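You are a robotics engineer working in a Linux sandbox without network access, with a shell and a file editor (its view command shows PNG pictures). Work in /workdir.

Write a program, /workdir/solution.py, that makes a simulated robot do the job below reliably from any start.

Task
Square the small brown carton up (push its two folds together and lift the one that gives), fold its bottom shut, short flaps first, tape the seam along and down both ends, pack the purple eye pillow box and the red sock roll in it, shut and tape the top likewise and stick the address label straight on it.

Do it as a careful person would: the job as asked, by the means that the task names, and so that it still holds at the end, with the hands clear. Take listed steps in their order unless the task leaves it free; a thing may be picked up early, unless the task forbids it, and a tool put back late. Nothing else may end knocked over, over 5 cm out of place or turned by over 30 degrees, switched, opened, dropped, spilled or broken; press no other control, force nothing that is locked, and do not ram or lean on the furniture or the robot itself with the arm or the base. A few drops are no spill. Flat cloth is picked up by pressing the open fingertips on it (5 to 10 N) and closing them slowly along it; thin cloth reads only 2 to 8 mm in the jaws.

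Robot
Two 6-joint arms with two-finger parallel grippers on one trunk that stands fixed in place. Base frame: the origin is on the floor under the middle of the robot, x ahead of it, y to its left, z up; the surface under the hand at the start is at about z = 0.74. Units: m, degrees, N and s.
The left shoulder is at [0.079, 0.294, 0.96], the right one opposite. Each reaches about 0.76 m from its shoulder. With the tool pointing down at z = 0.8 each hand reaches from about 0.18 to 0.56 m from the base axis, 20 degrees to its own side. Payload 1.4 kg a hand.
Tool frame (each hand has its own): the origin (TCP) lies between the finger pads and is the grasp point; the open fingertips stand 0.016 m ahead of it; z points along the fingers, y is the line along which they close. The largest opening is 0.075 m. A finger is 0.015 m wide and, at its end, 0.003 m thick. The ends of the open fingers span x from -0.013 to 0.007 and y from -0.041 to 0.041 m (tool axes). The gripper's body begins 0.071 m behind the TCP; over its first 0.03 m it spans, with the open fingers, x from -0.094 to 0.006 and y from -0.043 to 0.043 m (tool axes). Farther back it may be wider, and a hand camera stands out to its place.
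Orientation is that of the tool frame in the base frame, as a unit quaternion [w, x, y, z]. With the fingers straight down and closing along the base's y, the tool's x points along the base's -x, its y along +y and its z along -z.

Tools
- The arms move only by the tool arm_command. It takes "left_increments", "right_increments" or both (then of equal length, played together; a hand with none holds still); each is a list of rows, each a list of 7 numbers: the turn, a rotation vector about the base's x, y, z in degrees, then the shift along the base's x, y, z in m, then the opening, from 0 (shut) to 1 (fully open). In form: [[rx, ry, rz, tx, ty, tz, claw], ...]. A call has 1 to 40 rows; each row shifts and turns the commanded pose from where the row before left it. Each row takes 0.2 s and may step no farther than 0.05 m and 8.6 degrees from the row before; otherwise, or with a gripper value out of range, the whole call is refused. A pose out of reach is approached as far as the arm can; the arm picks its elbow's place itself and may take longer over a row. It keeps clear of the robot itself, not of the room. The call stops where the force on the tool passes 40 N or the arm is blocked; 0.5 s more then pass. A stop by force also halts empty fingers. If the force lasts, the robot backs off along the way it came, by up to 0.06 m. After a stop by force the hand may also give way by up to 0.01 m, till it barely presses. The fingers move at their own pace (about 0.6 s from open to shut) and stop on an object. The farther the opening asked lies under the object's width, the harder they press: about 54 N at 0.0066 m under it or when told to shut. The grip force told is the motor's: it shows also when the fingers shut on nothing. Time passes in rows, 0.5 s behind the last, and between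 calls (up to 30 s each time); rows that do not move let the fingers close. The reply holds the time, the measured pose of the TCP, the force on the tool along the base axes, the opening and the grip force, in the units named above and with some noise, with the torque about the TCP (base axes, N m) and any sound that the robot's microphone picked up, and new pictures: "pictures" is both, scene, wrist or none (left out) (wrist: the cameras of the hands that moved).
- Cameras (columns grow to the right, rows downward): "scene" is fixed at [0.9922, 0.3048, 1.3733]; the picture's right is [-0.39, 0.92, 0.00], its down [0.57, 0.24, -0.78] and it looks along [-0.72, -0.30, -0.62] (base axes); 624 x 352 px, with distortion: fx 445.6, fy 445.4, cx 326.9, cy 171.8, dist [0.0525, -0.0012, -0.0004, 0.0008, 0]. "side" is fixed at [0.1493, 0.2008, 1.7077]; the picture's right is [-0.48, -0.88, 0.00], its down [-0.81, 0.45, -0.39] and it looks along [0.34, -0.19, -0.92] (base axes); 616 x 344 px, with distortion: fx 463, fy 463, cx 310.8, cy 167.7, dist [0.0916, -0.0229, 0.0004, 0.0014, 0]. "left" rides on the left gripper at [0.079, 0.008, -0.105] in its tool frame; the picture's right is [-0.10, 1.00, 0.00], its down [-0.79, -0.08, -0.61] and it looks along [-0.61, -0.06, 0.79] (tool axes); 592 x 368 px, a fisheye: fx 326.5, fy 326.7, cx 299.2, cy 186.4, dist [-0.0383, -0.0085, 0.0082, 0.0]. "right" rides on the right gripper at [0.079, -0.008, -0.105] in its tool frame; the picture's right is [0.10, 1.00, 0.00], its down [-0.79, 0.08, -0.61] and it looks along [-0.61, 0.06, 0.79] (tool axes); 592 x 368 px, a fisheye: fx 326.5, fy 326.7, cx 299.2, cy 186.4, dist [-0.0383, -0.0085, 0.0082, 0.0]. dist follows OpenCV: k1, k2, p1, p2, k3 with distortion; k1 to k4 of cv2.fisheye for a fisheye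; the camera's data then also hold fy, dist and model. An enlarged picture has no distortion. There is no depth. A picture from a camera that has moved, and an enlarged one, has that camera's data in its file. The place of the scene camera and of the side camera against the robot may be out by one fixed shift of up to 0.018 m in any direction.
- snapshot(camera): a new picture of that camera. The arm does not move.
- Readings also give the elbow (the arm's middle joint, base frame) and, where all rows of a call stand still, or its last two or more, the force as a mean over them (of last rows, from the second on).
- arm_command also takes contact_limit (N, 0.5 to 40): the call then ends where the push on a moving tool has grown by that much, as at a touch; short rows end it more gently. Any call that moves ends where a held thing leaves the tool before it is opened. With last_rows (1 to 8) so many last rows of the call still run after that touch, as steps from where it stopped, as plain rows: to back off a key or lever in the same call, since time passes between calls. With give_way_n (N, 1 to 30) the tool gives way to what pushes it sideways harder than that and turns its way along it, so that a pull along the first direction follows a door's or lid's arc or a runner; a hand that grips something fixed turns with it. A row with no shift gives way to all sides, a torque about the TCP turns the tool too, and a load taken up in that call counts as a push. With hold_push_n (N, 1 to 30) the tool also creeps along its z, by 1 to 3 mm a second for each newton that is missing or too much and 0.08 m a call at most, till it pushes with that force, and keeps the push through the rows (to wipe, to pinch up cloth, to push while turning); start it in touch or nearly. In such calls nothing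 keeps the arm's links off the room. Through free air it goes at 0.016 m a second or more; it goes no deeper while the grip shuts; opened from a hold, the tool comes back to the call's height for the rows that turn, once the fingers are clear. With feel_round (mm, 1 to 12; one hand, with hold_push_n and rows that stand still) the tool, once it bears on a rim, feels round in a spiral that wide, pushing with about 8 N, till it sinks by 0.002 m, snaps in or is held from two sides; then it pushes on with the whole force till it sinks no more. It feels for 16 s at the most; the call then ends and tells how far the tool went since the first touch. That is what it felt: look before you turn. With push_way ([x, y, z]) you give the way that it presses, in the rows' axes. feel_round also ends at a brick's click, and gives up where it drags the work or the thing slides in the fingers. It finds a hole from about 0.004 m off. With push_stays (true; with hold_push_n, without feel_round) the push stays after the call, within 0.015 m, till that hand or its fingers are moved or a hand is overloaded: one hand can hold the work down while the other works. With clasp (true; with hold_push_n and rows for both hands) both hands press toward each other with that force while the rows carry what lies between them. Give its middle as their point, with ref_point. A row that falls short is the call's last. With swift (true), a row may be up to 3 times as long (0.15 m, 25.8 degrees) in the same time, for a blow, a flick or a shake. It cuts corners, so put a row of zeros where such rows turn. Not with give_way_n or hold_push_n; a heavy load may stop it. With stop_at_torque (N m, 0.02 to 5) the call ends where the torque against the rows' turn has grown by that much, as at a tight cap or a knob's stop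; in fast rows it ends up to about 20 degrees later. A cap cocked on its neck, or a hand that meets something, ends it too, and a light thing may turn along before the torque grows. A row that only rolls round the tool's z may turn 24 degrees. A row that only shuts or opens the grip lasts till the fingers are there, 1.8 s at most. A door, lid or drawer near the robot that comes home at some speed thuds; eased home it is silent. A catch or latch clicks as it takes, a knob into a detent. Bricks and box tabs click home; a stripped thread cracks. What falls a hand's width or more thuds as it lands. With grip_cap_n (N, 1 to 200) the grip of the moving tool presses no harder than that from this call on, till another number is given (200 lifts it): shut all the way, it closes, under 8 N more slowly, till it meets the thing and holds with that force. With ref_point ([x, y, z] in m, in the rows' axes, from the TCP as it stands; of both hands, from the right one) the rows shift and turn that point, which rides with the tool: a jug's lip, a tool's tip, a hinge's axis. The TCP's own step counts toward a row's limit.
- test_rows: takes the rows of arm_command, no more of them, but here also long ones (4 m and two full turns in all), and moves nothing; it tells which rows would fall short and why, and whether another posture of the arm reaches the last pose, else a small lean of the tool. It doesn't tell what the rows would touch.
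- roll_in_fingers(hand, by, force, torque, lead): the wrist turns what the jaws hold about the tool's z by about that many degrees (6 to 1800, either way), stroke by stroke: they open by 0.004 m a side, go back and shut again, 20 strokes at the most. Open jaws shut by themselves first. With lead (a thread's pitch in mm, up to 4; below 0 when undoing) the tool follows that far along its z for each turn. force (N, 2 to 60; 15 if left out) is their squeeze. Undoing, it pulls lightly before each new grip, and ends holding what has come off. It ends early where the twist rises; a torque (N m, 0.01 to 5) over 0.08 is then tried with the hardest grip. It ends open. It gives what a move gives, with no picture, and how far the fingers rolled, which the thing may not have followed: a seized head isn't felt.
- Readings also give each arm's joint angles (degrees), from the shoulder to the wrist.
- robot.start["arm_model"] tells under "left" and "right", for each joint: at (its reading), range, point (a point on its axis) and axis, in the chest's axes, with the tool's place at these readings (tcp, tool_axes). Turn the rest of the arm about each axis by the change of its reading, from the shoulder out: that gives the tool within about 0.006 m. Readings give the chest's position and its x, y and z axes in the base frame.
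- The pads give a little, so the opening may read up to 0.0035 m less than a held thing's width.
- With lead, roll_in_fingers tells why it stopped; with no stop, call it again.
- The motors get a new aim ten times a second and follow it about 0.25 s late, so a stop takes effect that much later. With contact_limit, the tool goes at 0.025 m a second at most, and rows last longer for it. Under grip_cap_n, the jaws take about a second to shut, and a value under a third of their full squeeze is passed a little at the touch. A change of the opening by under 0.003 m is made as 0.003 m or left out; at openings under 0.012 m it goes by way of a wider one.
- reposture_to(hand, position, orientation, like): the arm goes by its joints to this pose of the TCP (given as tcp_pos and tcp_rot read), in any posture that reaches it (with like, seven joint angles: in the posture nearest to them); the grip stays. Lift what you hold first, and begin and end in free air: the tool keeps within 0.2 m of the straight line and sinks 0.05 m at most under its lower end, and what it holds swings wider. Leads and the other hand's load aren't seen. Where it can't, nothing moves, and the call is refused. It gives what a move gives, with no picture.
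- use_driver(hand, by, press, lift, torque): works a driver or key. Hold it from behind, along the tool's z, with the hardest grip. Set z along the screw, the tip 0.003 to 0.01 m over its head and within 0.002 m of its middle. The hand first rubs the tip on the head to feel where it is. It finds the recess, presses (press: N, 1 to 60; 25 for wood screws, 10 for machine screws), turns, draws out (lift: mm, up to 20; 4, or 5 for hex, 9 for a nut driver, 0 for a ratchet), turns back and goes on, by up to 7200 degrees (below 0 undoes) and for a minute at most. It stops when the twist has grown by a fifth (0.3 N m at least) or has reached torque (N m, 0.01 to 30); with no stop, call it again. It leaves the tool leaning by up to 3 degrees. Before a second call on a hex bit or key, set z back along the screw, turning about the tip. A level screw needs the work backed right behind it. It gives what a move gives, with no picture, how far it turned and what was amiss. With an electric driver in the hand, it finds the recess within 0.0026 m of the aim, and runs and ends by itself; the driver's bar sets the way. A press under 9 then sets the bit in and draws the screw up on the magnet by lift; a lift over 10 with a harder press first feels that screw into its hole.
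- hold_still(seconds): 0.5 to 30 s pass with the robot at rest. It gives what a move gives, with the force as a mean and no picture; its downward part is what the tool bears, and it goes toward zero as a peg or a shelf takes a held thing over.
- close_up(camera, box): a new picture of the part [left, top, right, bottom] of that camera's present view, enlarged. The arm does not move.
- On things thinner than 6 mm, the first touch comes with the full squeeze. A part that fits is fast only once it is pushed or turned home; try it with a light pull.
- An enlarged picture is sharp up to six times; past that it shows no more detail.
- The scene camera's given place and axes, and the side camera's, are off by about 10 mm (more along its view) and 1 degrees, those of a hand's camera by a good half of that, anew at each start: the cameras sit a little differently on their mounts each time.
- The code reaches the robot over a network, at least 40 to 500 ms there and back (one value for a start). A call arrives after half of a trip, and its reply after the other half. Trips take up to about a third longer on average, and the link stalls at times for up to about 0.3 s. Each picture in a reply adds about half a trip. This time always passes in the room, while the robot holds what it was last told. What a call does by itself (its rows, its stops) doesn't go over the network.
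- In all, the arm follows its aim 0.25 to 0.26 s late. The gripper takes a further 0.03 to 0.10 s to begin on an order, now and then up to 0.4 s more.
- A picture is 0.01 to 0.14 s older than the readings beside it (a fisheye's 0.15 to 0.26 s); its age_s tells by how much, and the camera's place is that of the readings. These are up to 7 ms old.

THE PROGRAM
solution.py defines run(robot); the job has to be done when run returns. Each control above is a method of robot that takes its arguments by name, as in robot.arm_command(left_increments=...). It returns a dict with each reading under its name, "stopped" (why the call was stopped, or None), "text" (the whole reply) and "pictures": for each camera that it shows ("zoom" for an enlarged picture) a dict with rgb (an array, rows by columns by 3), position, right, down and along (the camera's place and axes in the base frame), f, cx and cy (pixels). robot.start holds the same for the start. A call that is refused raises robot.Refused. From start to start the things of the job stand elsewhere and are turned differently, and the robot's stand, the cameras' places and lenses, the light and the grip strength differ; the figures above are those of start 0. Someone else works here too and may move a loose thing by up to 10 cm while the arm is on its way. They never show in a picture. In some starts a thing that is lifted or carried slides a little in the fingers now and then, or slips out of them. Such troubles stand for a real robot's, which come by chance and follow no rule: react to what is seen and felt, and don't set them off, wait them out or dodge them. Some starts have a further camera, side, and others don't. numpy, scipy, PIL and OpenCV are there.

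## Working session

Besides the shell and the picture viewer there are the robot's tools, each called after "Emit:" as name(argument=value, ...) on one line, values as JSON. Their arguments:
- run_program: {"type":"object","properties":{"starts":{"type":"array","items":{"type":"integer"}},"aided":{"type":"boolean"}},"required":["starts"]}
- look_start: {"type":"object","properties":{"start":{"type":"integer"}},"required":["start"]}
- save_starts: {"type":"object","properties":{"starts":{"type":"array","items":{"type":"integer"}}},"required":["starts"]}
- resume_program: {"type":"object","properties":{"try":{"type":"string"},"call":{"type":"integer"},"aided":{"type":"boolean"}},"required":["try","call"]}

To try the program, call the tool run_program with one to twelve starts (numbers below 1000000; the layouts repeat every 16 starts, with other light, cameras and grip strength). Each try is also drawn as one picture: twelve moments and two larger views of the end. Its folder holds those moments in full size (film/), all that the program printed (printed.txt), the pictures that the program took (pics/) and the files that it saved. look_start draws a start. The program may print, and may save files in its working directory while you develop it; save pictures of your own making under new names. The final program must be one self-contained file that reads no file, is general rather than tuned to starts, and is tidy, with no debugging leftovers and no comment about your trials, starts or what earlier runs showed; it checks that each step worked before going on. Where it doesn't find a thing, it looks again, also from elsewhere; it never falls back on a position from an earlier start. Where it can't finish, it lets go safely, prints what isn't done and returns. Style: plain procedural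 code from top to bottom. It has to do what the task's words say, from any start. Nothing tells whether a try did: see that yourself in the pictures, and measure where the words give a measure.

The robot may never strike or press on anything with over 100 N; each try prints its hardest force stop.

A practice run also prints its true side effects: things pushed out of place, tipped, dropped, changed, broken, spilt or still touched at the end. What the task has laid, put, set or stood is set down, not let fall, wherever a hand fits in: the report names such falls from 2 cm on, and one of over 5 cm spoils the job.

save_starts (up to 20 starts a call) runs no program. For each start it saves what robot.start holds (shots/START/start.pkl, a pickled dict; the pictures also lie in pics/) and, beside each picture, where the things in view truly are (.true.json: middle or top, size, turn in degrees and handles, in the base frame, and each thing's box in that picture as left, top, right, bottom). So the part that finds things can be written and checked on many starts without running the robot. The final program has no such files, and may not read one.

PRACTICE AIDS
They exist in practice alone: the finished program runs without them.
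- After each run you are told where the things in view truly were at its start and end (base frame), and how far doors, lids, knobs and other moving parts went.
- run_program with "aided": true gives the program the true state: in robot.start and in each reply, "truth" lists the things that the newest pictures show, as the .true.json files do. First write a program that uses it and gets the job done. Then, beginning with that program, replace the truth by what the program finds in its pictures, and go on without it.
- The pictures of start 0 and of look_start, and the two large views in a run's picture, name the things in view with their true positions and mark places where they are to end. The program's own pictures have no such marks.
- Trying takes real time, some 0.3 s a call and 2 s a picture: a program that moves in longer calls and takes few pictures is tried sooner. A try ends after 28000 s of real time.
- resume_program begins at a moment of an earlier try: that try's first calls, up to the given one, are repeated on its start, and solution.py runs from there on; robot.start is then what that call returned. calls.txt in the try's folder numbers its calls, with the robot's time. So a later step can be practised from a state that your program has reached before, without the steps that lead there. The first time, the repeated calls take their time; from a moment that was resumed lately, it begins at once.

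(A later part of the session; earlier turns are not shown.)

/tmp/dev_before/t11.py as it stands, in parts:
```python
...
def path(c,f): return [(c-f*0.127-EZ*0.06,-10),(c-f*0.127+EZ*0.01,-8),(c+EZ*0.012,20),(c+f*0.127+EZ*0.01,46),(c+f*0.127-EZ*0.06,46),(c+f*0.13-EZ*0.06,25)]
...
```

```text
truly, at the start (base frame, m): small brown carton middle [0.418, 0.063, 0.742], turned -82.0 degrees; purple eye pillow box middle [0.33, 0.273, 0.758], turned -22.0 degrees; small brown carton inside top [0.374, 0.056, 0.818], turned -82.0 degrees; red sock roll middle [0.334, -0.269, 0.76], turned 106.0 degrees; address label middle [0.482, 0.315, 0.815], turned -78.0 degrees; small brown carton back bottom flap middle [0.351, -0.098, 0.751], turned to 0.0 degrees (shut 90.0, open 0.0); small brown carton back wall middle [0.439, -0.086, 0.751], turned to 178.0 degrees (shut 90.0, open 0.0); small brown carton left bottom flap middle [0.329, 0.085, 0.748], turned to 0.0 degrees (shut 90.0, open 0.0); small brown carton left wall middle [0.413, 0.097, 0.748], turned to 2.0 degrees (shut 90.0, open 0.0); small brown carton front bottom flap middle [0.33, 0.05, 0.742], turned to 0.0 degrees (shut 90.0, open 0.0); label feeder middle [0.508, 0.321, 0.777], turned -78.0 degrees; small brown carton left top flap middle [0.497, 0.109, 0.748], turned to 0.0 degrees (shut 90.0, open 0.0); small brown carton back top flap middle [0.527, -0.073, 0.751], turned to 0.0 degrees (shut 90.0, open 0.0); small brown carton front top flap middle [0.506, 0.075, 0.742], turned to 0.0 degrees (shut 90.0, open 0.0); red tape gun middle [0.435, -0.423, 0.769], turned 6.0 degrees; carton leaflet middle [0.74, -0.007, 0.873], turned -84.0 degrees
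truly, at the end (base frame, m): small brown carton middle [0.476, -0.074, 0.792], turned -46.0 degrees; purple eye pillow box middle [0.412, -0.169, 0.765], turned -135.0 degrees; red sock roll middle [0.467, -0.129, 0.767], turned 43.0 degrees; address label middle [0.394, -0.159, 0.845], turned -136.0 degrees; red tape gun middle [0.435, -0.428, 0.769], turned 6.0 degrees; small brown carton back wall middle [0.369, -0.185, 0.792], turned to 92.6 degrees (shut 90.0, open 0.0); small brown carton back top flap middle [0.397, -0.159, 0.843], turned to 90.2 degrees (shut 90.0, open 0.0); small brown carton right top flap middle [0.472, -0.184, 0.839], turned to 89.9 degrees (shut 90.0, open 0.0); label feeder middle [0.508, 0.321, 0.777], turned -78.0 degrees; small brown carton right wall middle [0.5, -0.211, 0.792], turned to 87.4 degrees (shut 90.0, open 0.0); small brown carton back bottom flap middle [0.397, -0.159, 0.742], turned to 90.0 degrees (shut 90.0, open 0.0); small brown carton left top flap middle [0.373, -0.075, 0.839], turned to 89.9 degrees (shut 90.0, open 0.0); small brown carton front top flap middle [0.448, -0.101, 0.843], turned to 90.2 degrees (shut 90.0, open 0.0); small brown carton left wall middle [0.345, -0.049, 0.792], turned to 87.4 degrees (shut 90.0, open 0.0); small brown carton left bottom flap middle [0.373, -0.075, 0.745], turned to 89.7 degrees (shut 90.0, open 0.0); small brown carton front bottom flap middle [0.448, -0.101, 0.742], turned to 90.0 degrees (shut 90.0, open 0.0)
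truly, parts that move: small brown carton back bottom flap turns from 90 (shut) to 0 (open) degrees: 0 at the start, -1.6 to 90.4 on the way, 90 at the end; small brown carton back wall turns from 90 (shut) to 0 (open) degrees: 178 at the start, 45 to 178 on the way, 92.6 at the end; small brown carton left bottom flap turns from 90 (shut) to 0 (open) degrees: 0 at the start, 0 to 151 on the way, 89.7 at the end; small brown carton left wall turns from 90 (shut) to 0 (open) degrees: 2 at the start, 2 to 135 on the way, 87.4 at the end; small brown carton front bottom flap turns from 90 (shut) to 0 (open) degrees: 0 at the start, -0.5 to 90.4 on the way, 90 at the end; small brown carton left top flap turns from 90 (shut) to 0 (open) degrees: 0 at the start, 0 to 152.9 on the way, 89.9 at the end; small brown carton back top flap turns from 90 (shut) to 0 (open) degrees: 0 at the start, -2.7 to 90.3 on the way, 90.2 at the end; small brown carton front top flap turns from 90 (shut) to 0 (open) degrees: 0 at the start, -0.1 to 90.3 on the way, 90.2 at the end

start 153: the program ran to its end; ended at 1298 s after 820 calls; force stops 0; side effects: none; picture: runs/123_start153/film.png
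truly, at the start (base frame, m): small brown carton middle [0.366, 0.178, 0.742], turned -90.0 degrees; purple eye pillow box middle [0.371, 0.389, 0.758], turned 14.0 degrees; small brown carton inside top [0.322, 0.178, 0.818], turned -90.0 degrees; red sock roll middle [0.389, -0.138, 0.76], turned -99.0 degrees; address label middle [0.502, 0.436, 0.815], turned -90.0 degrees; small brown carton back bottom flap middle [0.277, 0.028, 0.751], turned to 0.0 degrees (shut 90.0, open 0.0); small brown carton back wall middle [0.366, 0.028, 0.751], turned to 178.0 degrees (shut 90.0, open 0.0); small brown carton left bottom flap middle [0.281, 0.213, 0.748], turned to 0.0 degrees (shut 90.0, open 0.0); small brown carton front bottom flap middle [0.277, 0.178, 0.742], turned to 0.0 degrees (shut 90.0, open 0.0); small brown carton left wall middle [0.366, 0.213, 0.748], turned to 2.0 degrees (shut 90.0, open 0.0); small brown carton back top flap middle [0.454, 0.028, 0.751], turned to 0.0 degrees (shut 90.0, open 0.0); small brown carton left top flap middle [0.451, 0.213, 0.748], turned to 0.0 degrees (shut 90.0, open 0.0); small brown carton front top flap middle [0.455, 0.178, 0.742], turned to 0.0 degrees (shut 90.0, open 0.0); label feeder middle [0.527, 0.436, 0.777], turned -90.0 degrees; carton leaflet middle [0.719, 0.205, 0.873], turned -92.0 degrees
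truly, at the end (base frame, m): small brown carton middle [0.489, 0.059, 0.792], turned -49.0 degrees; purple eye pillow box middle [0.429, -0.037, 0.765], turned -138.0 degrees; small brown carton inside top [0.431, 0.008, 0.748], turned -49.0 degrees; red sock roll middle [0.487, -0.001, 0.767], turned -136.0 degrees; address label middle [0.406, -0.017, 0.845], turned -139.0 degrees; red tape gun middle [0.481, -0.312, 0.769], turned 26.0 degrees; label feeder middle [0.527, 0.436, 0.777], turned -90.0 degrees; small brown carton left wall middle [0.359, 0.091, 0.792], turned to 87.9 degrees (shut 90.0, open 0.0); small brown carton left top flap middle [0.386, 0.063, 0.839], turned to 89.9 degrees (shut 90.0, open 0.0); small brown carton back wall middle [0.377, -0.046, 0.792], turned to 92.1 degrees (shut 90.0, open 0.0); small brown carton back top flap middle [0.405, -0.021, 0.843], turned to 90.2 degrees (shut 90.0, open 0.0); small brown carton right top flap middle [0.48, -0.05, 0.839], turned to 89.9 degrees (shut 90.0, open 0.0); small brown carton left bottom flap middle [0.386, 0.063, 0.745], turned to 89.7 degrees (shut 90.0, open 0.0); small brown carton front top flap middle [0.46, 0.034, 0.843], turned to 90.2 degrees (shut 90.0, open 0.0); small brown carton right wall middle [0.506, -0.078, 0.792], turned to 87.9 degrees (shut 90.0, open 0.0)
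truly, parts that move: small brown carton back bottom flap turns from 90 (shut) to 0 (open) degrees: 0 at the start, -1.5 to 90.3 on the way, 90 at the end; small brown carton back wall turns from 90 (shut) to 0 (open) degrees: 178 at the start, 45 to 178 on the way, 92.1 at the end; small brown carton left bottom flap turns from 90 (shut) to 0 (open) degrees: 0 at the start, 0 to 154.9 on the way, 89.7 at the end; small brown carton front bottom flap turns from 90 (shut) to 0 (open) degrees: 0 at the start, 0 to 90.3 on the way, 90 at the end; small brown carton left wall turns from 90 (shut) to 0 (open) degrees: 2 at the start, 2 to 135 on the way, 87.9 at the end; small brown carton back top flap turns from 90 (shut) to 0 (open) degrees: 0 at the start, -1.4 to 90.3 on the way, 90.2 at the end; small brown carton left top flap turns from 90 (shut) to 0 (open) degrees: 0 at the start, 0 to 153.1 on the way, 89.9 at the end; small brown carton front top flap turns from 90 (shut) to 0 (open) degrees: 0 at the start, -2.5 to 90.3 on the way, 90.2 at the end

start 154: the program ran to its end; ended at 1303 s after 804 calls; force stops 0; side effects: none; picture: runs/123_start154/film.png
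truly, at the start (base frame, m): small brown carton middle [0.404, 0.049, 0.742], turned -76.0 degrees; purple eye pillow box middle [0.333, 0.251, 0.758], turned 46.0 degrees; small brown carton inside top [0.361, 0.038, 0.818], turned -76.0 degrees; red sock roll middle [0.473, -0.276, 0.76], turned -69.0 degrees; address label middle [0.453, 0.282, 0.815], turned -86.0 degrees; small brown carton left wall middle [0.396, 0.083, 0.748], turned to 2.0 degrees (shut 90.0, open 0.0); label feeder middle [0.479, 0.283, 0.777], turned -86.0 degrees; small brown carton left bottom flap middle [0.313, 0.063, 0.748], turned to 0.0 degrees (shut 90.0, open 0.0); small brown carton left top flap middle [0.478, 0.103, 0.748], turned to 0.0 degrees (shut 90.0, open 0.0); small brown carton front bottom flap middle [0.318, 0.028, 0.742], turned to 0.0 degrees (shut 90.0, open 0.0); small brown carton back bottom flap middle [0.353, -0.118, 0.751], turned to 0.0 degrees (shut 90.0, open 0.0); small brown carton front top flap middle [0.49, 0.07, 0.742], turned to 0.0 degrees (shut 90.0, open 0.0); small brown carton back wall middle [0.44, -0.097, 0.751], turned to 178.0 degrees (shut 90.0, open 0.0); small brown carton back top flap middle [0.526, -0.076, 0.751], turned to 0.0 degrees (shut 90.0, open 0.0); carton leaflet middle [0.743, 0.002, 0.873], turned -94.0 degrees
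truly, at the end (base frame, m): small brown carton middle [0.48, -0.08, 0.792], turned -46.0 degrees; purple eye pillow box middle [0.429, -0.183, 0.765], turned 45.0 degrees; red sock roll middle [0.474, -0.135, 0.767], turned -130.0 degrees; address label middle [0.406, -0.167, 0.845], turned -137.0 degrees; small brown carton back wall middle [0.374, -0.19, 0.792], turned to 92.5 degrees (shut 90.0, open 0.0); small brown carton back top flap middle [0.401, -0.164, 0.843], turned to 90.2 degrees (shut 90.0, open 0.0); label feeder middle [0.479, 0.283, 0.777], turned -86.0 degrees; small brown carton right top flap middle [0.477, -0.189, 0.839], turned to 89.9 degrees (shut 90.0, open 0.0); small brown carton right wall middle [0.504, -0.216, 0.792], turned to 87.5 degrees (shut 90.0, open 0.0); red tape gun middle [0.526, -0.415, 0.769], turned 5.0 degrees; small brown carton back bottom flap middle [0.401, -0.164, 0.742], turned to 90.0 degrees (shut 90.0, open 0.0); small brown carton left top flap middle [0.377, -0.081, 0.839], turned to 89.9 degrees (shut 90.0, open 0.0); small brown carton front top flap middle [0.453, -0.106, 0.843], turned to 90.2 degrees (shut 90.0, open 0.0); small brown carton left wall middle [0.349, -0.054, 0.792], turned to 87.5 degrees (shut 90.0, open 0.0); small brown carton left bottom flap middle [0.377, -0.081, 0.745], turned to 89.7 degrees (shut 90.0, open 0.0); small brown carton front bottom flap middle [0.453, -0.106, 0.742], turned to 90.0 degrees (shut 90.0, open 0.0)
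truly, parts that move: small brown carton left wall turns from 90 (shut) to 0 (open) degrees: 2 at the start, 2 to 135 on the way, 87.5 at the end; small brown carton left bottom flap turns from 90 (shut) to 0 (open) degrees: 0 at the start, 0 to 149.6 on the way, 89.7 at the end; small brown carton left top flap turns from 90 (shut) to 0 (open) degrees: 0 at the start, 0 to 148.4 on the way, 89.9 at the end; small brown carton front bottom flap turns from 90 (shut) to 0 (open) degrees: 0 at the start, -4.2 to 90.3 on the way, 90 at the end; small brown carton back bottom flap turns from 90 (shut) to 0 (open) degrees: 0 at the start, -4.2 to 90.3 on the way, 90 at the end; small brown carton front top flap turns from 90 (shut) to 0 (open) degrees: 0 at the start, 0 to 90.3 on the way, 90.2 at the end; small brown carton back wall turns from 90 (shut) to 0 (open) degrees: 178 at the start, 45 to 178 on the way, 92.5 at the end; small brown carton back top flap turns from 90 (shut) to 0 (open) degrees: 0 at the start, -2.6 to 90.3 on the way, 90.2 at the end

start 155: the program ran to its end; ended at 1444 s after 785 calls; force stops 0; side effects: none; picture: runs/123_start155/film.png
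truly, at the start (base frame, m): small brown carton middle [0.469, 0.031, 0.742], turned -94.0 degrees; purple eye pillow box middle [0.387, 0.293, 0.758], turned 25.0 degrees; small brown carton inside top [0.425, 0.034, 0.818], turned -94.0 degrees; red sock roll middle [0.403, -0.262, 0.76], turned -85.0 degrees; address label middle [0.517, 0.366, 0.815], turned -100.0 degrees; small brown carton left bottom flap middle [0.387, 0.072, 0.748], turned to 0.0 degrees (shut 90.0, open 0.0); small brown carton back bottom flap middle [0.369, -0.112, 0.751], turned to 0.0 degrees (shut 90.0, open 0.0); small brown carton front bottom flap middle [0.38, 0.038, 0.742], turned to 0.0 degrees (shut 90.0, open 0.0); small brown carton left wall middle [0.472, 0.066, 0.748], turned to 2.0 degrees (shut 90.0, open 0.0); small brown carton back wall middle [0.458, -0.118, 0.751], turned to 178.0 degrees (shut 90.0, open 0.0); label feeder middle [0.543, 0.361, 0.777], turned -100.0 degrees; small brown carton left top flap middle [0.556, 0.06, 0.748], turned to 0.0 degrees (shut 90.0, open 0.0); small brown carton front top flap middle [0.558, 0.024, 0.742], turned to 0.0 degrees (shut 90.0, open 0.0); small brown carton back top flap middle [0.546, -0.125, 0.751], turned to 0.0 degrees (shut 90.0, open 0.0)
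truly, at the end (base frame, m): small brown carton middle [0.475, -0.081, 0.792], turned -49.0 degrees; purple eye pillow box middle [0.411, -0.18, 0.765], turned -139.0 degrees; small brown carton inside top [0.417, -0.131, 0.748], turned -49.0 degrees; red sock roll middle [0.464, -0.137, 0.767], turned -130.0 degrees; address label middle [0.392, -0.16, 0.845], turned -139.0 degrees; small brown carton back wall middle [0.363, -0.186, 0.792], turned to 92.5 degrees (shut 90.0, open 0.0); small brown carton back top flap middle [0.392, -0.161, 0.843], turned to 90.2 degrees (shut 90.0, open 0.0); small brown carton right top flap middle [0.466, -0.19, 0.839], turned to 89.9 degrees (shut 90.0, open 0.0); small brown carton right wall middle [0.492, -0.218, 0.792], turned to 87.5 degrees (shut 90.0, open 0.0); label feeder middle [0.543, 0.361, 0.777], turned -100.0 degrees; small brown carton back bottom flap middle [0.392, -0.161, 0.742], turned to 90.0 degrees (shut 90.0, open 0.0); small brown carton left top flap middle [0.372, -0.076, 0.839], turned to 89.9 degrees (shut 90.0, open 0.0); small brown carton front top flap middle [0.447, -0.106, 0.843], turned to 90.2 degrees (shut 90.0, open 0.0); small brown carton left wall middle [0.346, -0.049, 0.792], turned to 87.5 degrees (shut 90.0, open 0.0); small brown carton left bottom flap middle [0.372, -0.076, 0.747], turned to 91.4 degrees (shut 90.0, open 0.0); small brown carton front bottom flap middle [0.447, -0.106, 0.742], turned to 90.0 degrees (shut 90.0, open 0.0)
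truly, parts that move: small brown carton left bottom flap turns from 90 (shut) to 0 (open) degrees: 0 at the start, 0 to 160.8 on the way, 91.4 at the end; small brown carton back bottom flap turns from 90 (shut) to 0 (open) degrees: 0 at the start, -2.3 to 90.4 on the way, 90 at the end; small brown carton front bottom flap turns from 90 (shut) to 0 (open) degrees: 0 at the start, 0 to 90.4 on the way, 90 at the end; small brown carton left wall turns from 90 (shut) to 0 (open) degrees: 2 at the start, 2 to 135 on the way, 87.5 at the end; small brown carton back wall turns from 90 (shut) to 0 (open) degrees: 178 at the start, 45 to 178 on the way, 92.5 at the end; small brown carton left top flap turns from 90 (shut) to 0 (open) degrees: 0 at the start, 0 to 151.6 on the way, 89.9 at the end; small brown carton front top flap turns from 90 (shut) to 0 (open) degrees: 0 at the start, -0.5 to 90.3 on the way, 90.2 at the end; small brown carton back top flap turns from 90 (shut) to 0 (open) degrees: 0 at the start, -1.1 to 90.3 on the way, 90.2 at the end
```

```bash
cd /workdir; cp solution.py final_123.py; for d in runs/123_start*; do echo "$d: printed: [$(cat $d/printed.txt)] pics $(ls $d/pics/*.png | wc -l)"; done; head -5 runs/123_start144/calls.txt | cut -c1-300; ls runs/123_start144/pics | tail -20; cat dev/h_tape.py
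```

```text
runs/123_start144: printed: [] pics 119
runs/123_start145: printed: [] pics 127
runs/123_start146: printed: [] pics 127
runs/123_start147: printed: [] pics 138
runs/123_start148: printed: [] pics 126
runs/123_start149: printed: [] pics 131
runs/123_start150: printed: [] pics 141
runs/123_start151: printed: [] pics 125
runs/123_start152: printed: [] pics 165
runs/123_start153: printed: [] pics 131
runs/123_start154: printed: [] pics 136
runs/123_start155: printed: [] pics 127
1 1.6 s arm_command
2 3.4 s arm_command
3 3.9 s snapshot
4 4.7 s snapshot
5 7.5 s arm_command
745_left.json
745_left.png
749_left.json
749_left.png
784_left.json
784_left.png
786_right.json
786_right.png
788_right.json
788_right.png
790_right.json
790_right.png
795_right.json
795_right.png
797_right.json
797_right.png
800_right.json
800_right.png
810_right.json
810_right.png


# ---------------------------------------------------------------- taping

def gun_at(F, along, up, tilt, bank=0):
    """The gun's pose with its roller's middle at this place by the seam and its handle tilted forward."""
    R = turn(EY, tilt) @ turn(EX, bank) @ np.column_stack([-EZ, -EX, EY])
    return F @ at_tip(R, (along, 0, up), ROLLER)


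def strokes(far):
    """The roller's places, the gun's tilts and the pushes (forward, down): to the first part of the top, and from there on."""
    first = [(-0.16, -0.02, far, 0, 0), (-0.145, -0.045, far, 0, 0), (-0.128, -0.045, far, 0, 0), (-0.128, -0.045, far, 4, 0)]
    first += [(-0.128, z, far, 7, 0) for z in (-0.045, -0.033, -0.021, -0.01)]
    first += [(-0.128, -0.003, far + 5, 2, 0), (-0.122, 0.014, far / 2 - 5, 0, 0), (-0.1, 0.016, -10, 0, 0)]
    first += [(-0.1, 0.011, -10, 0, down) for down in (0, 4, 8)] + [(s, 0.01, -10, 0, 8) for s in (-0.088, -0.076, -0.064, -0.052)]
    rest = [(s, 0.008, tilt, 0, 8) for s, tilt in zip(np.arange(-0.04, 0.105, 0.018), (-10, -10, -5, 0, 5, 10, 16, 21, 26))]
    rest += [(0.1, 0.008, 28, 0, 4), (0.104, 0.014, 28, 0, 0), (0.138, 0.014, 28, 0, 0), (0.142, -0.006, 34, 0, 0)]
    rest += [(0.141, -0.024, 42, 0, 0), (0.133, -0.024, 50, 0, 0), (0.125, -0.024, 53, 0, 0)]
    rest += [(0.124, z, 53, -4, 0) for z in np.linspace(-0.024, -0.046 if upper_end() else -0.056, 4)]
    return first, rest


def plan_tape(F, H):
    """How well the seam at F can be taped; the gun's tilt at the far wall; the left hand's poses across the seam and beside it."""
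    load, claws = S["load"]["right"], dict(S["claw"])
    S["load"]["right"], S["claw"]["right"] = balls_at("gun", inv(H)), 0.3

    def stroke(stages):
        poses = [gun_at(F, *stage[:3]) @ H for stage in stages]
        aims = [aim_at("right", T, GUN_WEIGHT * EZ, apply(inv(H), GUN_MIDDLE)) for T in poses]
        return ease("right", poses, ("carton", "gun", "arm")), np.vstack([arm_at("right", T) for T in poses]), np.vstack(aims)

    def press(T, rise, force, right):
        rating = ease("left", [T, shifted(T, rise * EZ)], ("carton", "arm"))
        if rating < 0:
            return rating
        elbow = np.r_[true_links("left", joints("left", T)[0])[2][:3, 3], 0.068]
        left = np.vstack([arm_at("left", T), elbow])
        return min(rating, apart(left, right[1]) / 0.03, (apart(aim_at("left", T, -force * EZ), right[2]) - 0.025) / 0.035)

    def across(along, lean, roll):
        return F @ at_tip(turn(EY, lean) @ aim(-EZ, roll * EX), (along, 0, 0))

    def beside(along, lean, way, roll):
        return F @ at_tip(turn(EZ, way) @ turn(EX, lean) @ turn(EZ, roll) @ aim(-EZ, EX), (along, -0.058, 0.002))

    def worth(x):
        return min(press(beside(*x), 0.04, 15, rest), 0.8) - x[1] / 200 - abs(x[0]) * 2 + 0.3

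    firsts = {far: stroke(strokes(far)[0][:2] + strokes(far)[0][5::4]) for far in (-50, -42, -34, -26)}
    far = max(firsts, key=lambda f: min(firsts[f][0], 0.6) - f / 200)
    S["claw"]["left"] = 0.6
    holding, x = max((press(across(*x), 0.075, 8, firsts[far]) - abs(x[0] - 0.05) * 5 - abs(x[1] - 20) / 200, x)
                     for x in itertools.product((0.05, 0.065), range(10, 51, 8), (1, -1)))
    S["claw"]["left"] = 0.0
    stages = strokes(far)[1]
    rest = stroke(stages[:9:3] + stages[10:16] + [stages[-1], (*stages[-1][:2], 34)])
    rough = max(itertools.product((0, 0.04), (35, 50), (25, 50), range(0, 360, 30)), key=worth)
    pressing, y = climb(lambda y: worth((*rough[:2], *y)), rough[2:], (12, 15), 2)
    S["load"]["right"], S["claw"] = load, claws
    S["why"] = np.round([firsts[far][0], holding, rest[0], pressing, *rough[:2], *y, apart(arm_at("left", beside(*rough[:2], *y)), rest[1]), apart(aim_at("left", beside(*rough[:2], *y), -15 * EZ), rest[2])], 3)  # dev
    return min(firsts[far][0], holding, rest[0], pressing), far, across(*x), beside(*rough[:2], *y)


def hold_flaps(T):
    """Catches both long flaps with the left hand's open fingers and presses them shut."""
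    def way(rise, claw):
        return shifted(T, rise * EZ), claw
    travel("left", *way(0.075, 1.0), exact=True)
    follow({"left": way}, ((0.04, 1.0), (0.03, 0.9), (0.02, 0.8), (0.01, 0.7), (0.005, 0.65), (0, 0.6), (-0.003, 0.6), (-0.003, 0.6)))
    S["carton"]["flaps"][4 * upper_end():][:4] = 90
    note_carton()


def tape_seam():
    """Holds the long flaps shut and runs the gun up one end wall, along the seam and down the other, where it cuts the tape."""
    H, F = gun_grip(1, 15), seam()
    rating, far, across, beside = plan_tape(F, H)
    print("tape", round(rating, 2), far, S["why"])  # dev
    if rating < -0.2:
        raise Trouble("the hands cannot reach along the seam")
    first, rest = strokes(far)
    travel("right", rest_pose("right"))
    hold_flaps(across)
    take("gun", lambda: best_grip("gun", [S["items"]["gun"]], [gun_grip(1, 15)]))
    travel("right", gun_at(F, *first[0][:3]) @ H, exact=True)
    H = shifted(check_grip("gun", 0.009), 0.002 * EZ - S["first shift"])

    def roll(along, up, tilt, forward=0, down=0):
        mend(["right"], 0.8)
        push("right", F[:3, :3] @ (forward, 0, -down), apply(inv(H), ROLLER))
        move({"right": gun_at(F, along, up, tilt) @ H}, step=0.006)

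    def lift_left():
        push("left")
        move({"left": S["goal"]["left"]})
        relax(["left"])
        move({"left": shifted(S["goal"]["left"], 0.04 * EZ - 0.02 * F[:3, 1])})

    roll(*first[0])
    push("left", -8 * EZ)
    move({"left": S["goal"]["left"]})
    S["heard"] = []
    for stage in first[1:]:
        roll(*stage)
    lift_left()
    travel("left", shifted(beside, 0.025 * EZ), 0.0, exact=True)
    move({"left": beside}, step=0.008)
    for force in (6, 12):
        mend(["left"], 0.8)
        push("left", -force * EZ)
        move({"left": beside})
    for stage in rest:
        if stage[4] == 4:
            push("left", -15 * EZ + 2 * F[:3, 0])
            move({"left": beside})
        roll(*stage)
    trace_gun(F, H, stage)  # dev
    for tilt in range(46, 21, -6):
        if S["heard"][-1:] != ["snap"]:
            stage = (*stage[:2], tilt)
            roll(*stage, -4)
    print("heard", S["heard"], stage)  # dev
    roll(0.145, *stage[1:3])
    relax(["right"])
    lift_left()
    travel("left", rest_pose("left"))
    put("gun", S["items"]["gun"])


def leg_contrast(view, end):
    """How much the middle of an end wall, just under the rim, differs from the card on both sides of it."""
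    strips = (apply(seam(), block((end * (LENGTH / 2 + BOARD),), w + vec(-0.005, 0, 0.005), (-0.012, -0.018, -0.024))) for w in (0, -0.04, 0.04))
    tape, *card = (np.median(sample(view["tone"], project(view["pic"], view["C"], points)), 0) for points in strips)
    return np.linalg.norm(tape - card, axis=1).min()


def tape_lies():
    """Whether the hands' cameras show tape all along the seam and down both end walls."""
    F = seam()
    far = watch("right", apply(F, (-LENGTH / 2, 0, -0.02)), 0.28, 40, 70)
    patches = [[("orange", block((s - 0.03, s + 0.03), (-0.012, 0.012), (0,)))] for s in (-0.07, 0, 0.07)]
    print("  tape seen", [(shows([view], patch, F), S["why"])[1] for patch in patches for view in S["views"]], leg_contrast(far, -1), leg_contrast(S["views"][0], 1)); S["far"] = far["pic"]["rgb"]; dump_views("t%d" % upper_end(), S["views"] + [far])  # dev
    along = all(any(shows([view], patch, F, 0.1) for view in S["views"] + [far]) for patch in patches)
    return along and leg_contrast(far, -1) > 0.022 and leg_contrast(S["views"][0], 1) > 0.08


def tape_end():
    """Brings the carton to where the arms reach along its seam, tapes it, and sees that the tape holds."""
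    long = list(flap_pair(False).values())
    see_carton(free=long)
    if min(S["carton"]["flaps"][long]) < 28:
        fold_long()
    clear_bench(-0.1)
    bring(*S["places"]["top" if upper_end() else "bottom"], suits=lambda: plan_tape(seam(), gun_grip(1, 15))[0] > 0.45)
    tape_seam()
    see_carton()
    if not tape_lies():
        raise Trouble("the tape does not lie along the seam and down both ends")
```

```bash
cd /workdir; cat dev/h_label.py; cat mont.py
```

```text
# ---------------------------------------------------------------- the label
# The label's frame has x from its free end to its far end and z up.

def label_grip(L, pitch, roll, along, up):
    return L @ at_tip(aim(turn(EY, pitch) @ EX, roll * EY), (along, 0, up), vec(0, 0, 0.016))


def take_label():
    """Pinches the label's free end and peels it off the feeder; returns to which side the hand's camera is."""
    for _ in range(4):
        L = locate("label")
        S["claw"]["left"] = 0.5
        grips = [(roll, pitch, label_grip(L, pitch, roll, -0.043, 0)) for roll in (-1, 1) for pitch in (35, 45)]
        rating, roll, T = max(((min(ease("left", [T, backed(T, 0.04)], ("label", "arm")), 0.6) - pitch / 200 - roll / 10, roll, T)
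                               for roll, pitch, T in grips), key=lambda o: o[0])
        print("take label", round(rating, 2), roll)  # dev
        if rating < -0.4:
            raise Trouble("the left hand cannot reach the label")
        travel("left", backed(T, 0.04), 0.5, exact=True)
        if not unmoved("label"):
            continue
        move({"left": T}, step=0.008)
        if not unmoved("label"):
            move({"left": backed(T, 0.04)})
            continue
        settle({"left": T})
        move({}, {"left": 0.2}, wait=1, grip_cap_n=200)
        move({"left": shifted(T, 0.012 * EZ)}, {"left": 0.0}, step=0.005, wait=4)
        move({"left": [shifted(T, up * EZ - back * L[:3, 0]) for back, up in ((0.01, 0.016), (0.02, 0.026), (0.03, 0.05), (0.04, 0.1))]}, step=0.005)
        if shows([look("left")], [("dark", block((-0.02, 0.05), (-0.03, 0.03), (0,)))], L, -0.3):
            print("  label off", S["why"])  # dev
            S["load"]["left"] = np.array([(x, 0.01 * roll * k, z, 0.025) for k, z in enumerate((0.03, 0.065, 0.1)) for x in (-0.02, 0.02)])
            return roll
        print("  label still on", S["why"])  # dev
    raise Trouble("the label does not come off its feeder")


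def lay_label(roll):
    """Lays the held label on a long flap, far end first, and presses it on with the other hand; notes its place."""
    F, best = seam(), (-0.5, None, None, None)
    S["claw"].update(left=0.0, right=0.0)
    load, S["load"]["left"] = S["load"]["left"], None
    for side, pitch in itertools.product((1, -1), (24, 30, 36)):
        D = F @ pose(turn(EZ, 180), (0, side * 0.036, 0))
        way = [label_grip(D, pitch, roll, 0.057 - 0.098 * math.cos(a), 0.098 * math.sin(a)) for a in np.radians((pitch + 14, 28, 20, 13, 7))]
        way = [shifted(way[0], 0.03 * EZ)] + way
        left = arm_at("left", way[-1])
        for lean, toward, spin in itertools.product((15, 30), range(-150, 1, 30), range(0, 360, 45)):
            R = D[:3, :3] @ turn(EZ, toward) @ turn(EY, lean) @ turn(EZ, spin) @ aim(-EZ, EX)
            poses = [at_tip(R, apply(D, (x, 0, 0))) for x in (0.045, 0)]
            rating = min(ease("left", way[::5], ("carton", "arm")), ease("right", poses, ("carton", "arm")))
            if rating > best[0]:
                rating = min(rating, apart(left, arm_at("right", poses[1])) / 0.02, 0.8) - pitch / 200 - lean / 300
                best = max(best, (rating, D, way, R), key=lambda b: b[0])
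    rating, D, way, R = best
    print("label", round(rating, 2), D is not None and D[:3, 3])  # dev
    if D is None:
        raise Trouble("the hands cannot lay the label on")

    def press(x, force, rise=0.0):
        push("right", -force * EZ)
        move({"right": at_tip(R, apply(D, (x, 0, rise)), vec(0, 0, 0.016))}, step=0.012)

    def dab(x):
        for force, rise in ((0, 0.008), (0, 0), (7, 0)):
            press(x, force, rise)

    S["load"]["left"] = load
    travel("left", way[0], exact=True)
    S["load"]["left"], S["label"] = None, inv(S["carton"]["T"]) @ D
    for T in way[1:]:
        mend(["left"], 0.8)
        move({"left": T}, step=0.008)
    travel("right", at_tip(R, apply(D, (0.04, 0, 0.03))), 0.0, exact=True)
    dab(0.04)
    press(0.04, 0, 0.008)
    dab(0.005)
    move({"left": shifted(way[-1], 0.004 * EZ)}, {"left": 0.15}, wait=2)
    move({"left": shifted(way[-1], 0.006 * EZ - 0.04 * D[:3, 0])}, step=0.005)
    travel("left", rest_pose("left"))
    press(0.005, 0, 0.008)
    for x in (-0.025, -0.047):
        dab(x)
        press(x, 0, 0.008)
    press(x, 0, 0.04)
    travel("right", rest_pose("right"))


def stick_label():
    """Sticks the label on beside the seam, and sees that it lies there, straight."""
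    if "label" not in S and S["load"]["left"] is None:
        see_carton()
        travel("right", rest_pose("right"))
        S["camera side"] = take_label()
    if "label" not in S:
        lay_label(S["camera side"])
    see_carton()
    D = S["carton"]["T"] @ S["label"]
    paper = [("paper", block((-0.057, 0.057), (-0.038, 0.038), (0,)))]
    _, x = climb(lambda x: likeness(S["views"], paper, D @ pose(turn(EZ, x[2]), (x[0], x[1], 0)))[0], np.zeros(3), (0.008, 0.008, 6), 4)
    print("label seen", (x * (1000, 1000, 1)).round(1), shows(S["views"], paper, D @ pose(turn(EZ, x[2]), (x[0], x[1], 0))), S["why"]); lab("label", inv(gauge()) @ D)  # dev
    if not shows(S["views"], paper, D @ pose(turn(EZ, x[2]), (x[0], x[1], 0)), 0.5):
        del S["label"]
        raise Trouble("the label is not on the carton")
    if abs(x[2]) > 8:
        print(f"Not done as asked: the label is on, but {abs(x[2]):.0f} degrees askew.")
import sys
from PIL import Image, ImageDraw
def mont(files,out,cols=3,scale=1.0):
    ims=[Image.open(f).convert('RGB') for f in files]
    w=max(i.width for i in ims); h=max(i.height for i in ims)
    w=int(w*scale);h=int(h*scale)
    rows=(len(ims)+cols-1)//cols
    M=Image.new('RGB',(w*cols,h*rows))
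    for k,(im,f) in enumerate(zip(ims,files)):
        im=im.resize((int(im.width*scale),int(im.height*scale)),Image.LANCZOS)
        d=ImageDraw.Draw(im); d.rectangle([0,0,150,11],fill='black'); d.text((1,0),f.split('/')[-1],fill='yellow')
        M.paste(im,((k%cols)*w,(k//cols)*h))
    M.save(out)
if __name__=='__main__':
    mont(sys.argv[4:],sys.argv[1],int(sys.argv[2]),float(sys.argv[3]))
```

```bash
cd /workdir; d=runs/123_start144; ls $d/pics/*.png | sed 's/.*\///; s/.png//' | tr '\n' ' '; echo; grep -n "def see_carton" -A48 dev/f_carton.py; grep -n "def watch" -A28 dev/*.py | head -50
```

```text
000_left 000_right 000_scene 000_side 003_left 004_right 009_left 011_left 014_left 016_left 019_left 021_left 024_left 029_right 031_right 034_right 037_right 040_right 042_right 045_right 048_left 050_left 053_right 055_right 058_right 061_right 064_right 067_right 079_left 081_right 100_left 103_right 131_left 133_right 135_right 159_left 161_right 163_right 176_left 178_right 180_right 184_left 186_right 188_right 218_left 220_right 222_right 264_left 266_right 268_right 271_left 273_right 275_right 292_right 296_right 298_right 300_right 304_right 370_left 372_right 374_right 398_left 400_right 418_left 420_right 431_left 433_right 435_left 437_right 440_left 442_left 444_left 446_left 453_left 466_left 468_left 470_right 473_right 478_right 480_right 483_right 489_right 503_left 505_left 507_right 509_right 540_left 542_right 544_right 600_left 602_right 604_right 607_left 609_right 611_right 634_left 636_right 649_right 652_right 654_right 657_right 664_right 729_left 732_right 734_right 736_left 738_right 741_left 743_left 745_left 749_left 784_left 786_right 788_right 790_right 795_right 797_right 800_right 810_right 
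dev/e_cal.py:62:def watch(hand, target, far, steep=55, turned=0):
dev/e_cal.py-63-    """Takes a picture of the target from about this far, this steeply, and this far round from the arm's own side."""
dev/e_cal.py-64-    toward = math.degrees(math.atan2(target[1] - 0.3 * SIGN[hand], target[0] - 0.06))
dev/e_cal.py-65-    claw, S["claw"][hand] = S["claw"][hand], 1.0
dev/e_cal.py-66-    options = []
dev/e_cal.py-67-    for d, rise, swing, roll in itertools.product((0, -0.04, 0.04, 0.08), (0, -10, 10, -20, -30), (0, -20, 20, -40, 40), (0, -25, 25)):
dev/e_cal.py-68-        ahead = turn(EZ, toward + turned + swing) @ EX
dev/e_cal.py-69-        z = turn(np.cross(EZ, ahead), steep + rise) @ ahead
dev/e_cal.py-70-        C = pose(turn(z, roll) @ aim(z, np.cross(EZ, ahead)) @ turn(EX, -13), np.asarray(target) - (far + d) * z)
dev/e_cal.py-71-        options.append((abs(d) * 4 + abs(rise) / 60 + abs(swing) / 100 + abs(roll) / 150, C @ inv(mount(hand, S["errors"][hand]))))
dev/e_cal.py-72-    best = (-1, None)
dev/e_cal.py-73-    for cost, T in sorted(options, key=lambda o: o[0]):
dev/e_cal.py-74-        q, margin = joints(hand, T)
dev/e_cal.py-75-        if min(1, (margin - 4) / 10) - cost > best[0]:
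dev/e_cal.py-76-            rating = min(1, (margin - 4) / 10, (clearance(hand, q) - 0.015) / 0.025)
dev/e_cal.py-77-            best = max(best, (rating - cost if rating > 0 else -1, T), key=lambda b: b[0])
dev/e_cal.py-78-    S["claw"][hand] = claw
dev/e_cal.py-79-    if best[1] is None:
dev/e_cal.py-80-        raise Trouble(f"the {hand} hand finds no place to look from")
dev/e_cal.py-81-    travel(hand, best[1], 1.0)
dev/e_cal.py-82-    S["looking"].add(hand)
dev/e_cal.py-83-    return look(hand)
dev/e_cal.py-84-
dev/e_cal.py-85-
dev/e_cal.py-86-def level_map(view, image, z):
dev/e_cal.py-87-    """The picture laid on a level plane, on a grid that starts at (0.1, -0.8); and where it shows anything."""
dev/e_cal.py-88-    x, y = np.meshgrid(np.arange(0.1, 0.9, CELL), np.arange(-0.8, 0.8, CELL), indexing="ij")
dev/e_cal.py-89-    points = np.stack([x, y, np.full_like(x, z)], -1)
dev/e_cal.py-90-    at = project(view["pic"], view["C"], points)
```

```bash
cd /workdir; cat > proof.py <<'EOF'
"""proof.py RUN start... : montage of the pictures taken after each taping and after the label."""
import sys, glob, os
from PIL import Image, ImageDraw
run, starts = sys.argv[1], sys.argv[2:]
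rows = []
for s in starts:
    d = f'runs/{run}_start{s}/pics/'
    pics = sorted((int(os.path.basename(f).split('_')[0]), os.path.basename(f)[:-4].split('_')[1]) for f in glob.glob(d + '*.png'))
    pics = [p for p in pics if p[0] > 0]
    tapes = [i for i in range(5, len(pics)) if pics[i][0] - pics[i - 1][0] >= 52 and all(p[1] == 'right' for p in pics[i - 4:i]) and pics[i][0] > 200]
    last = max(i for i, p in enumerate(pics) if p[1] == 'left')
    lab = max(i for i in range(1, len(pics)) if pics[i][0] - pics[i - 1][0] >= 28 and pics[i - 1][1] == 'left' and pics[i][1] == 'left')
    print(s, [pics[i][0] for i in tapes], pics[lab][0])
    take = [tapes[0], tapes[0] + 2, tapes[-1], tapes[-1] + 2, lab + 1]
    rows.append([(s, d + '%03d_%s.png' % pics[i]) for i in take])
w, h = 340, 270
M = Image.new('RGB', (w * 5, h * len(rows)))
for r, row in enumerate(rows):
    for c, (s, f) in enumerate(row):
        im = Image.open(f).convert('RGB').crop((126, 0, 466, 270))
        dr = ImageDraw.Draw(im); dr.rectangle([0, 0, 170, 11], fill='black'); dr.text((1, 0), f"{s} {['bottom near','bottom far','top near','top far','label'][c]} {os.path.basename(f)[:-4]}", fill='yellow')
        M.paste(im, (c * w, r * h))
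M.save(f'/tmp/proof_{starts[0]}.png')
EOF
python3 proof.py 123 144 145 146 147; python3 proof.py 123 148 149 150 151; python3 proof.py 123 152 153 154 155
```

```text
144 [370, 729] 784
145 [405, 754] 807
146 [393, 758] 812
147 [396, 790] 842
148 [372, 718] 777
149 [451, 805] 860
150 [389, 802] 854
151 [430, 779] 837
152 [409, 600, 975] 1032
153 [429, 777] 831
154 [393, 786] 838
155 [406, 764] 817
```

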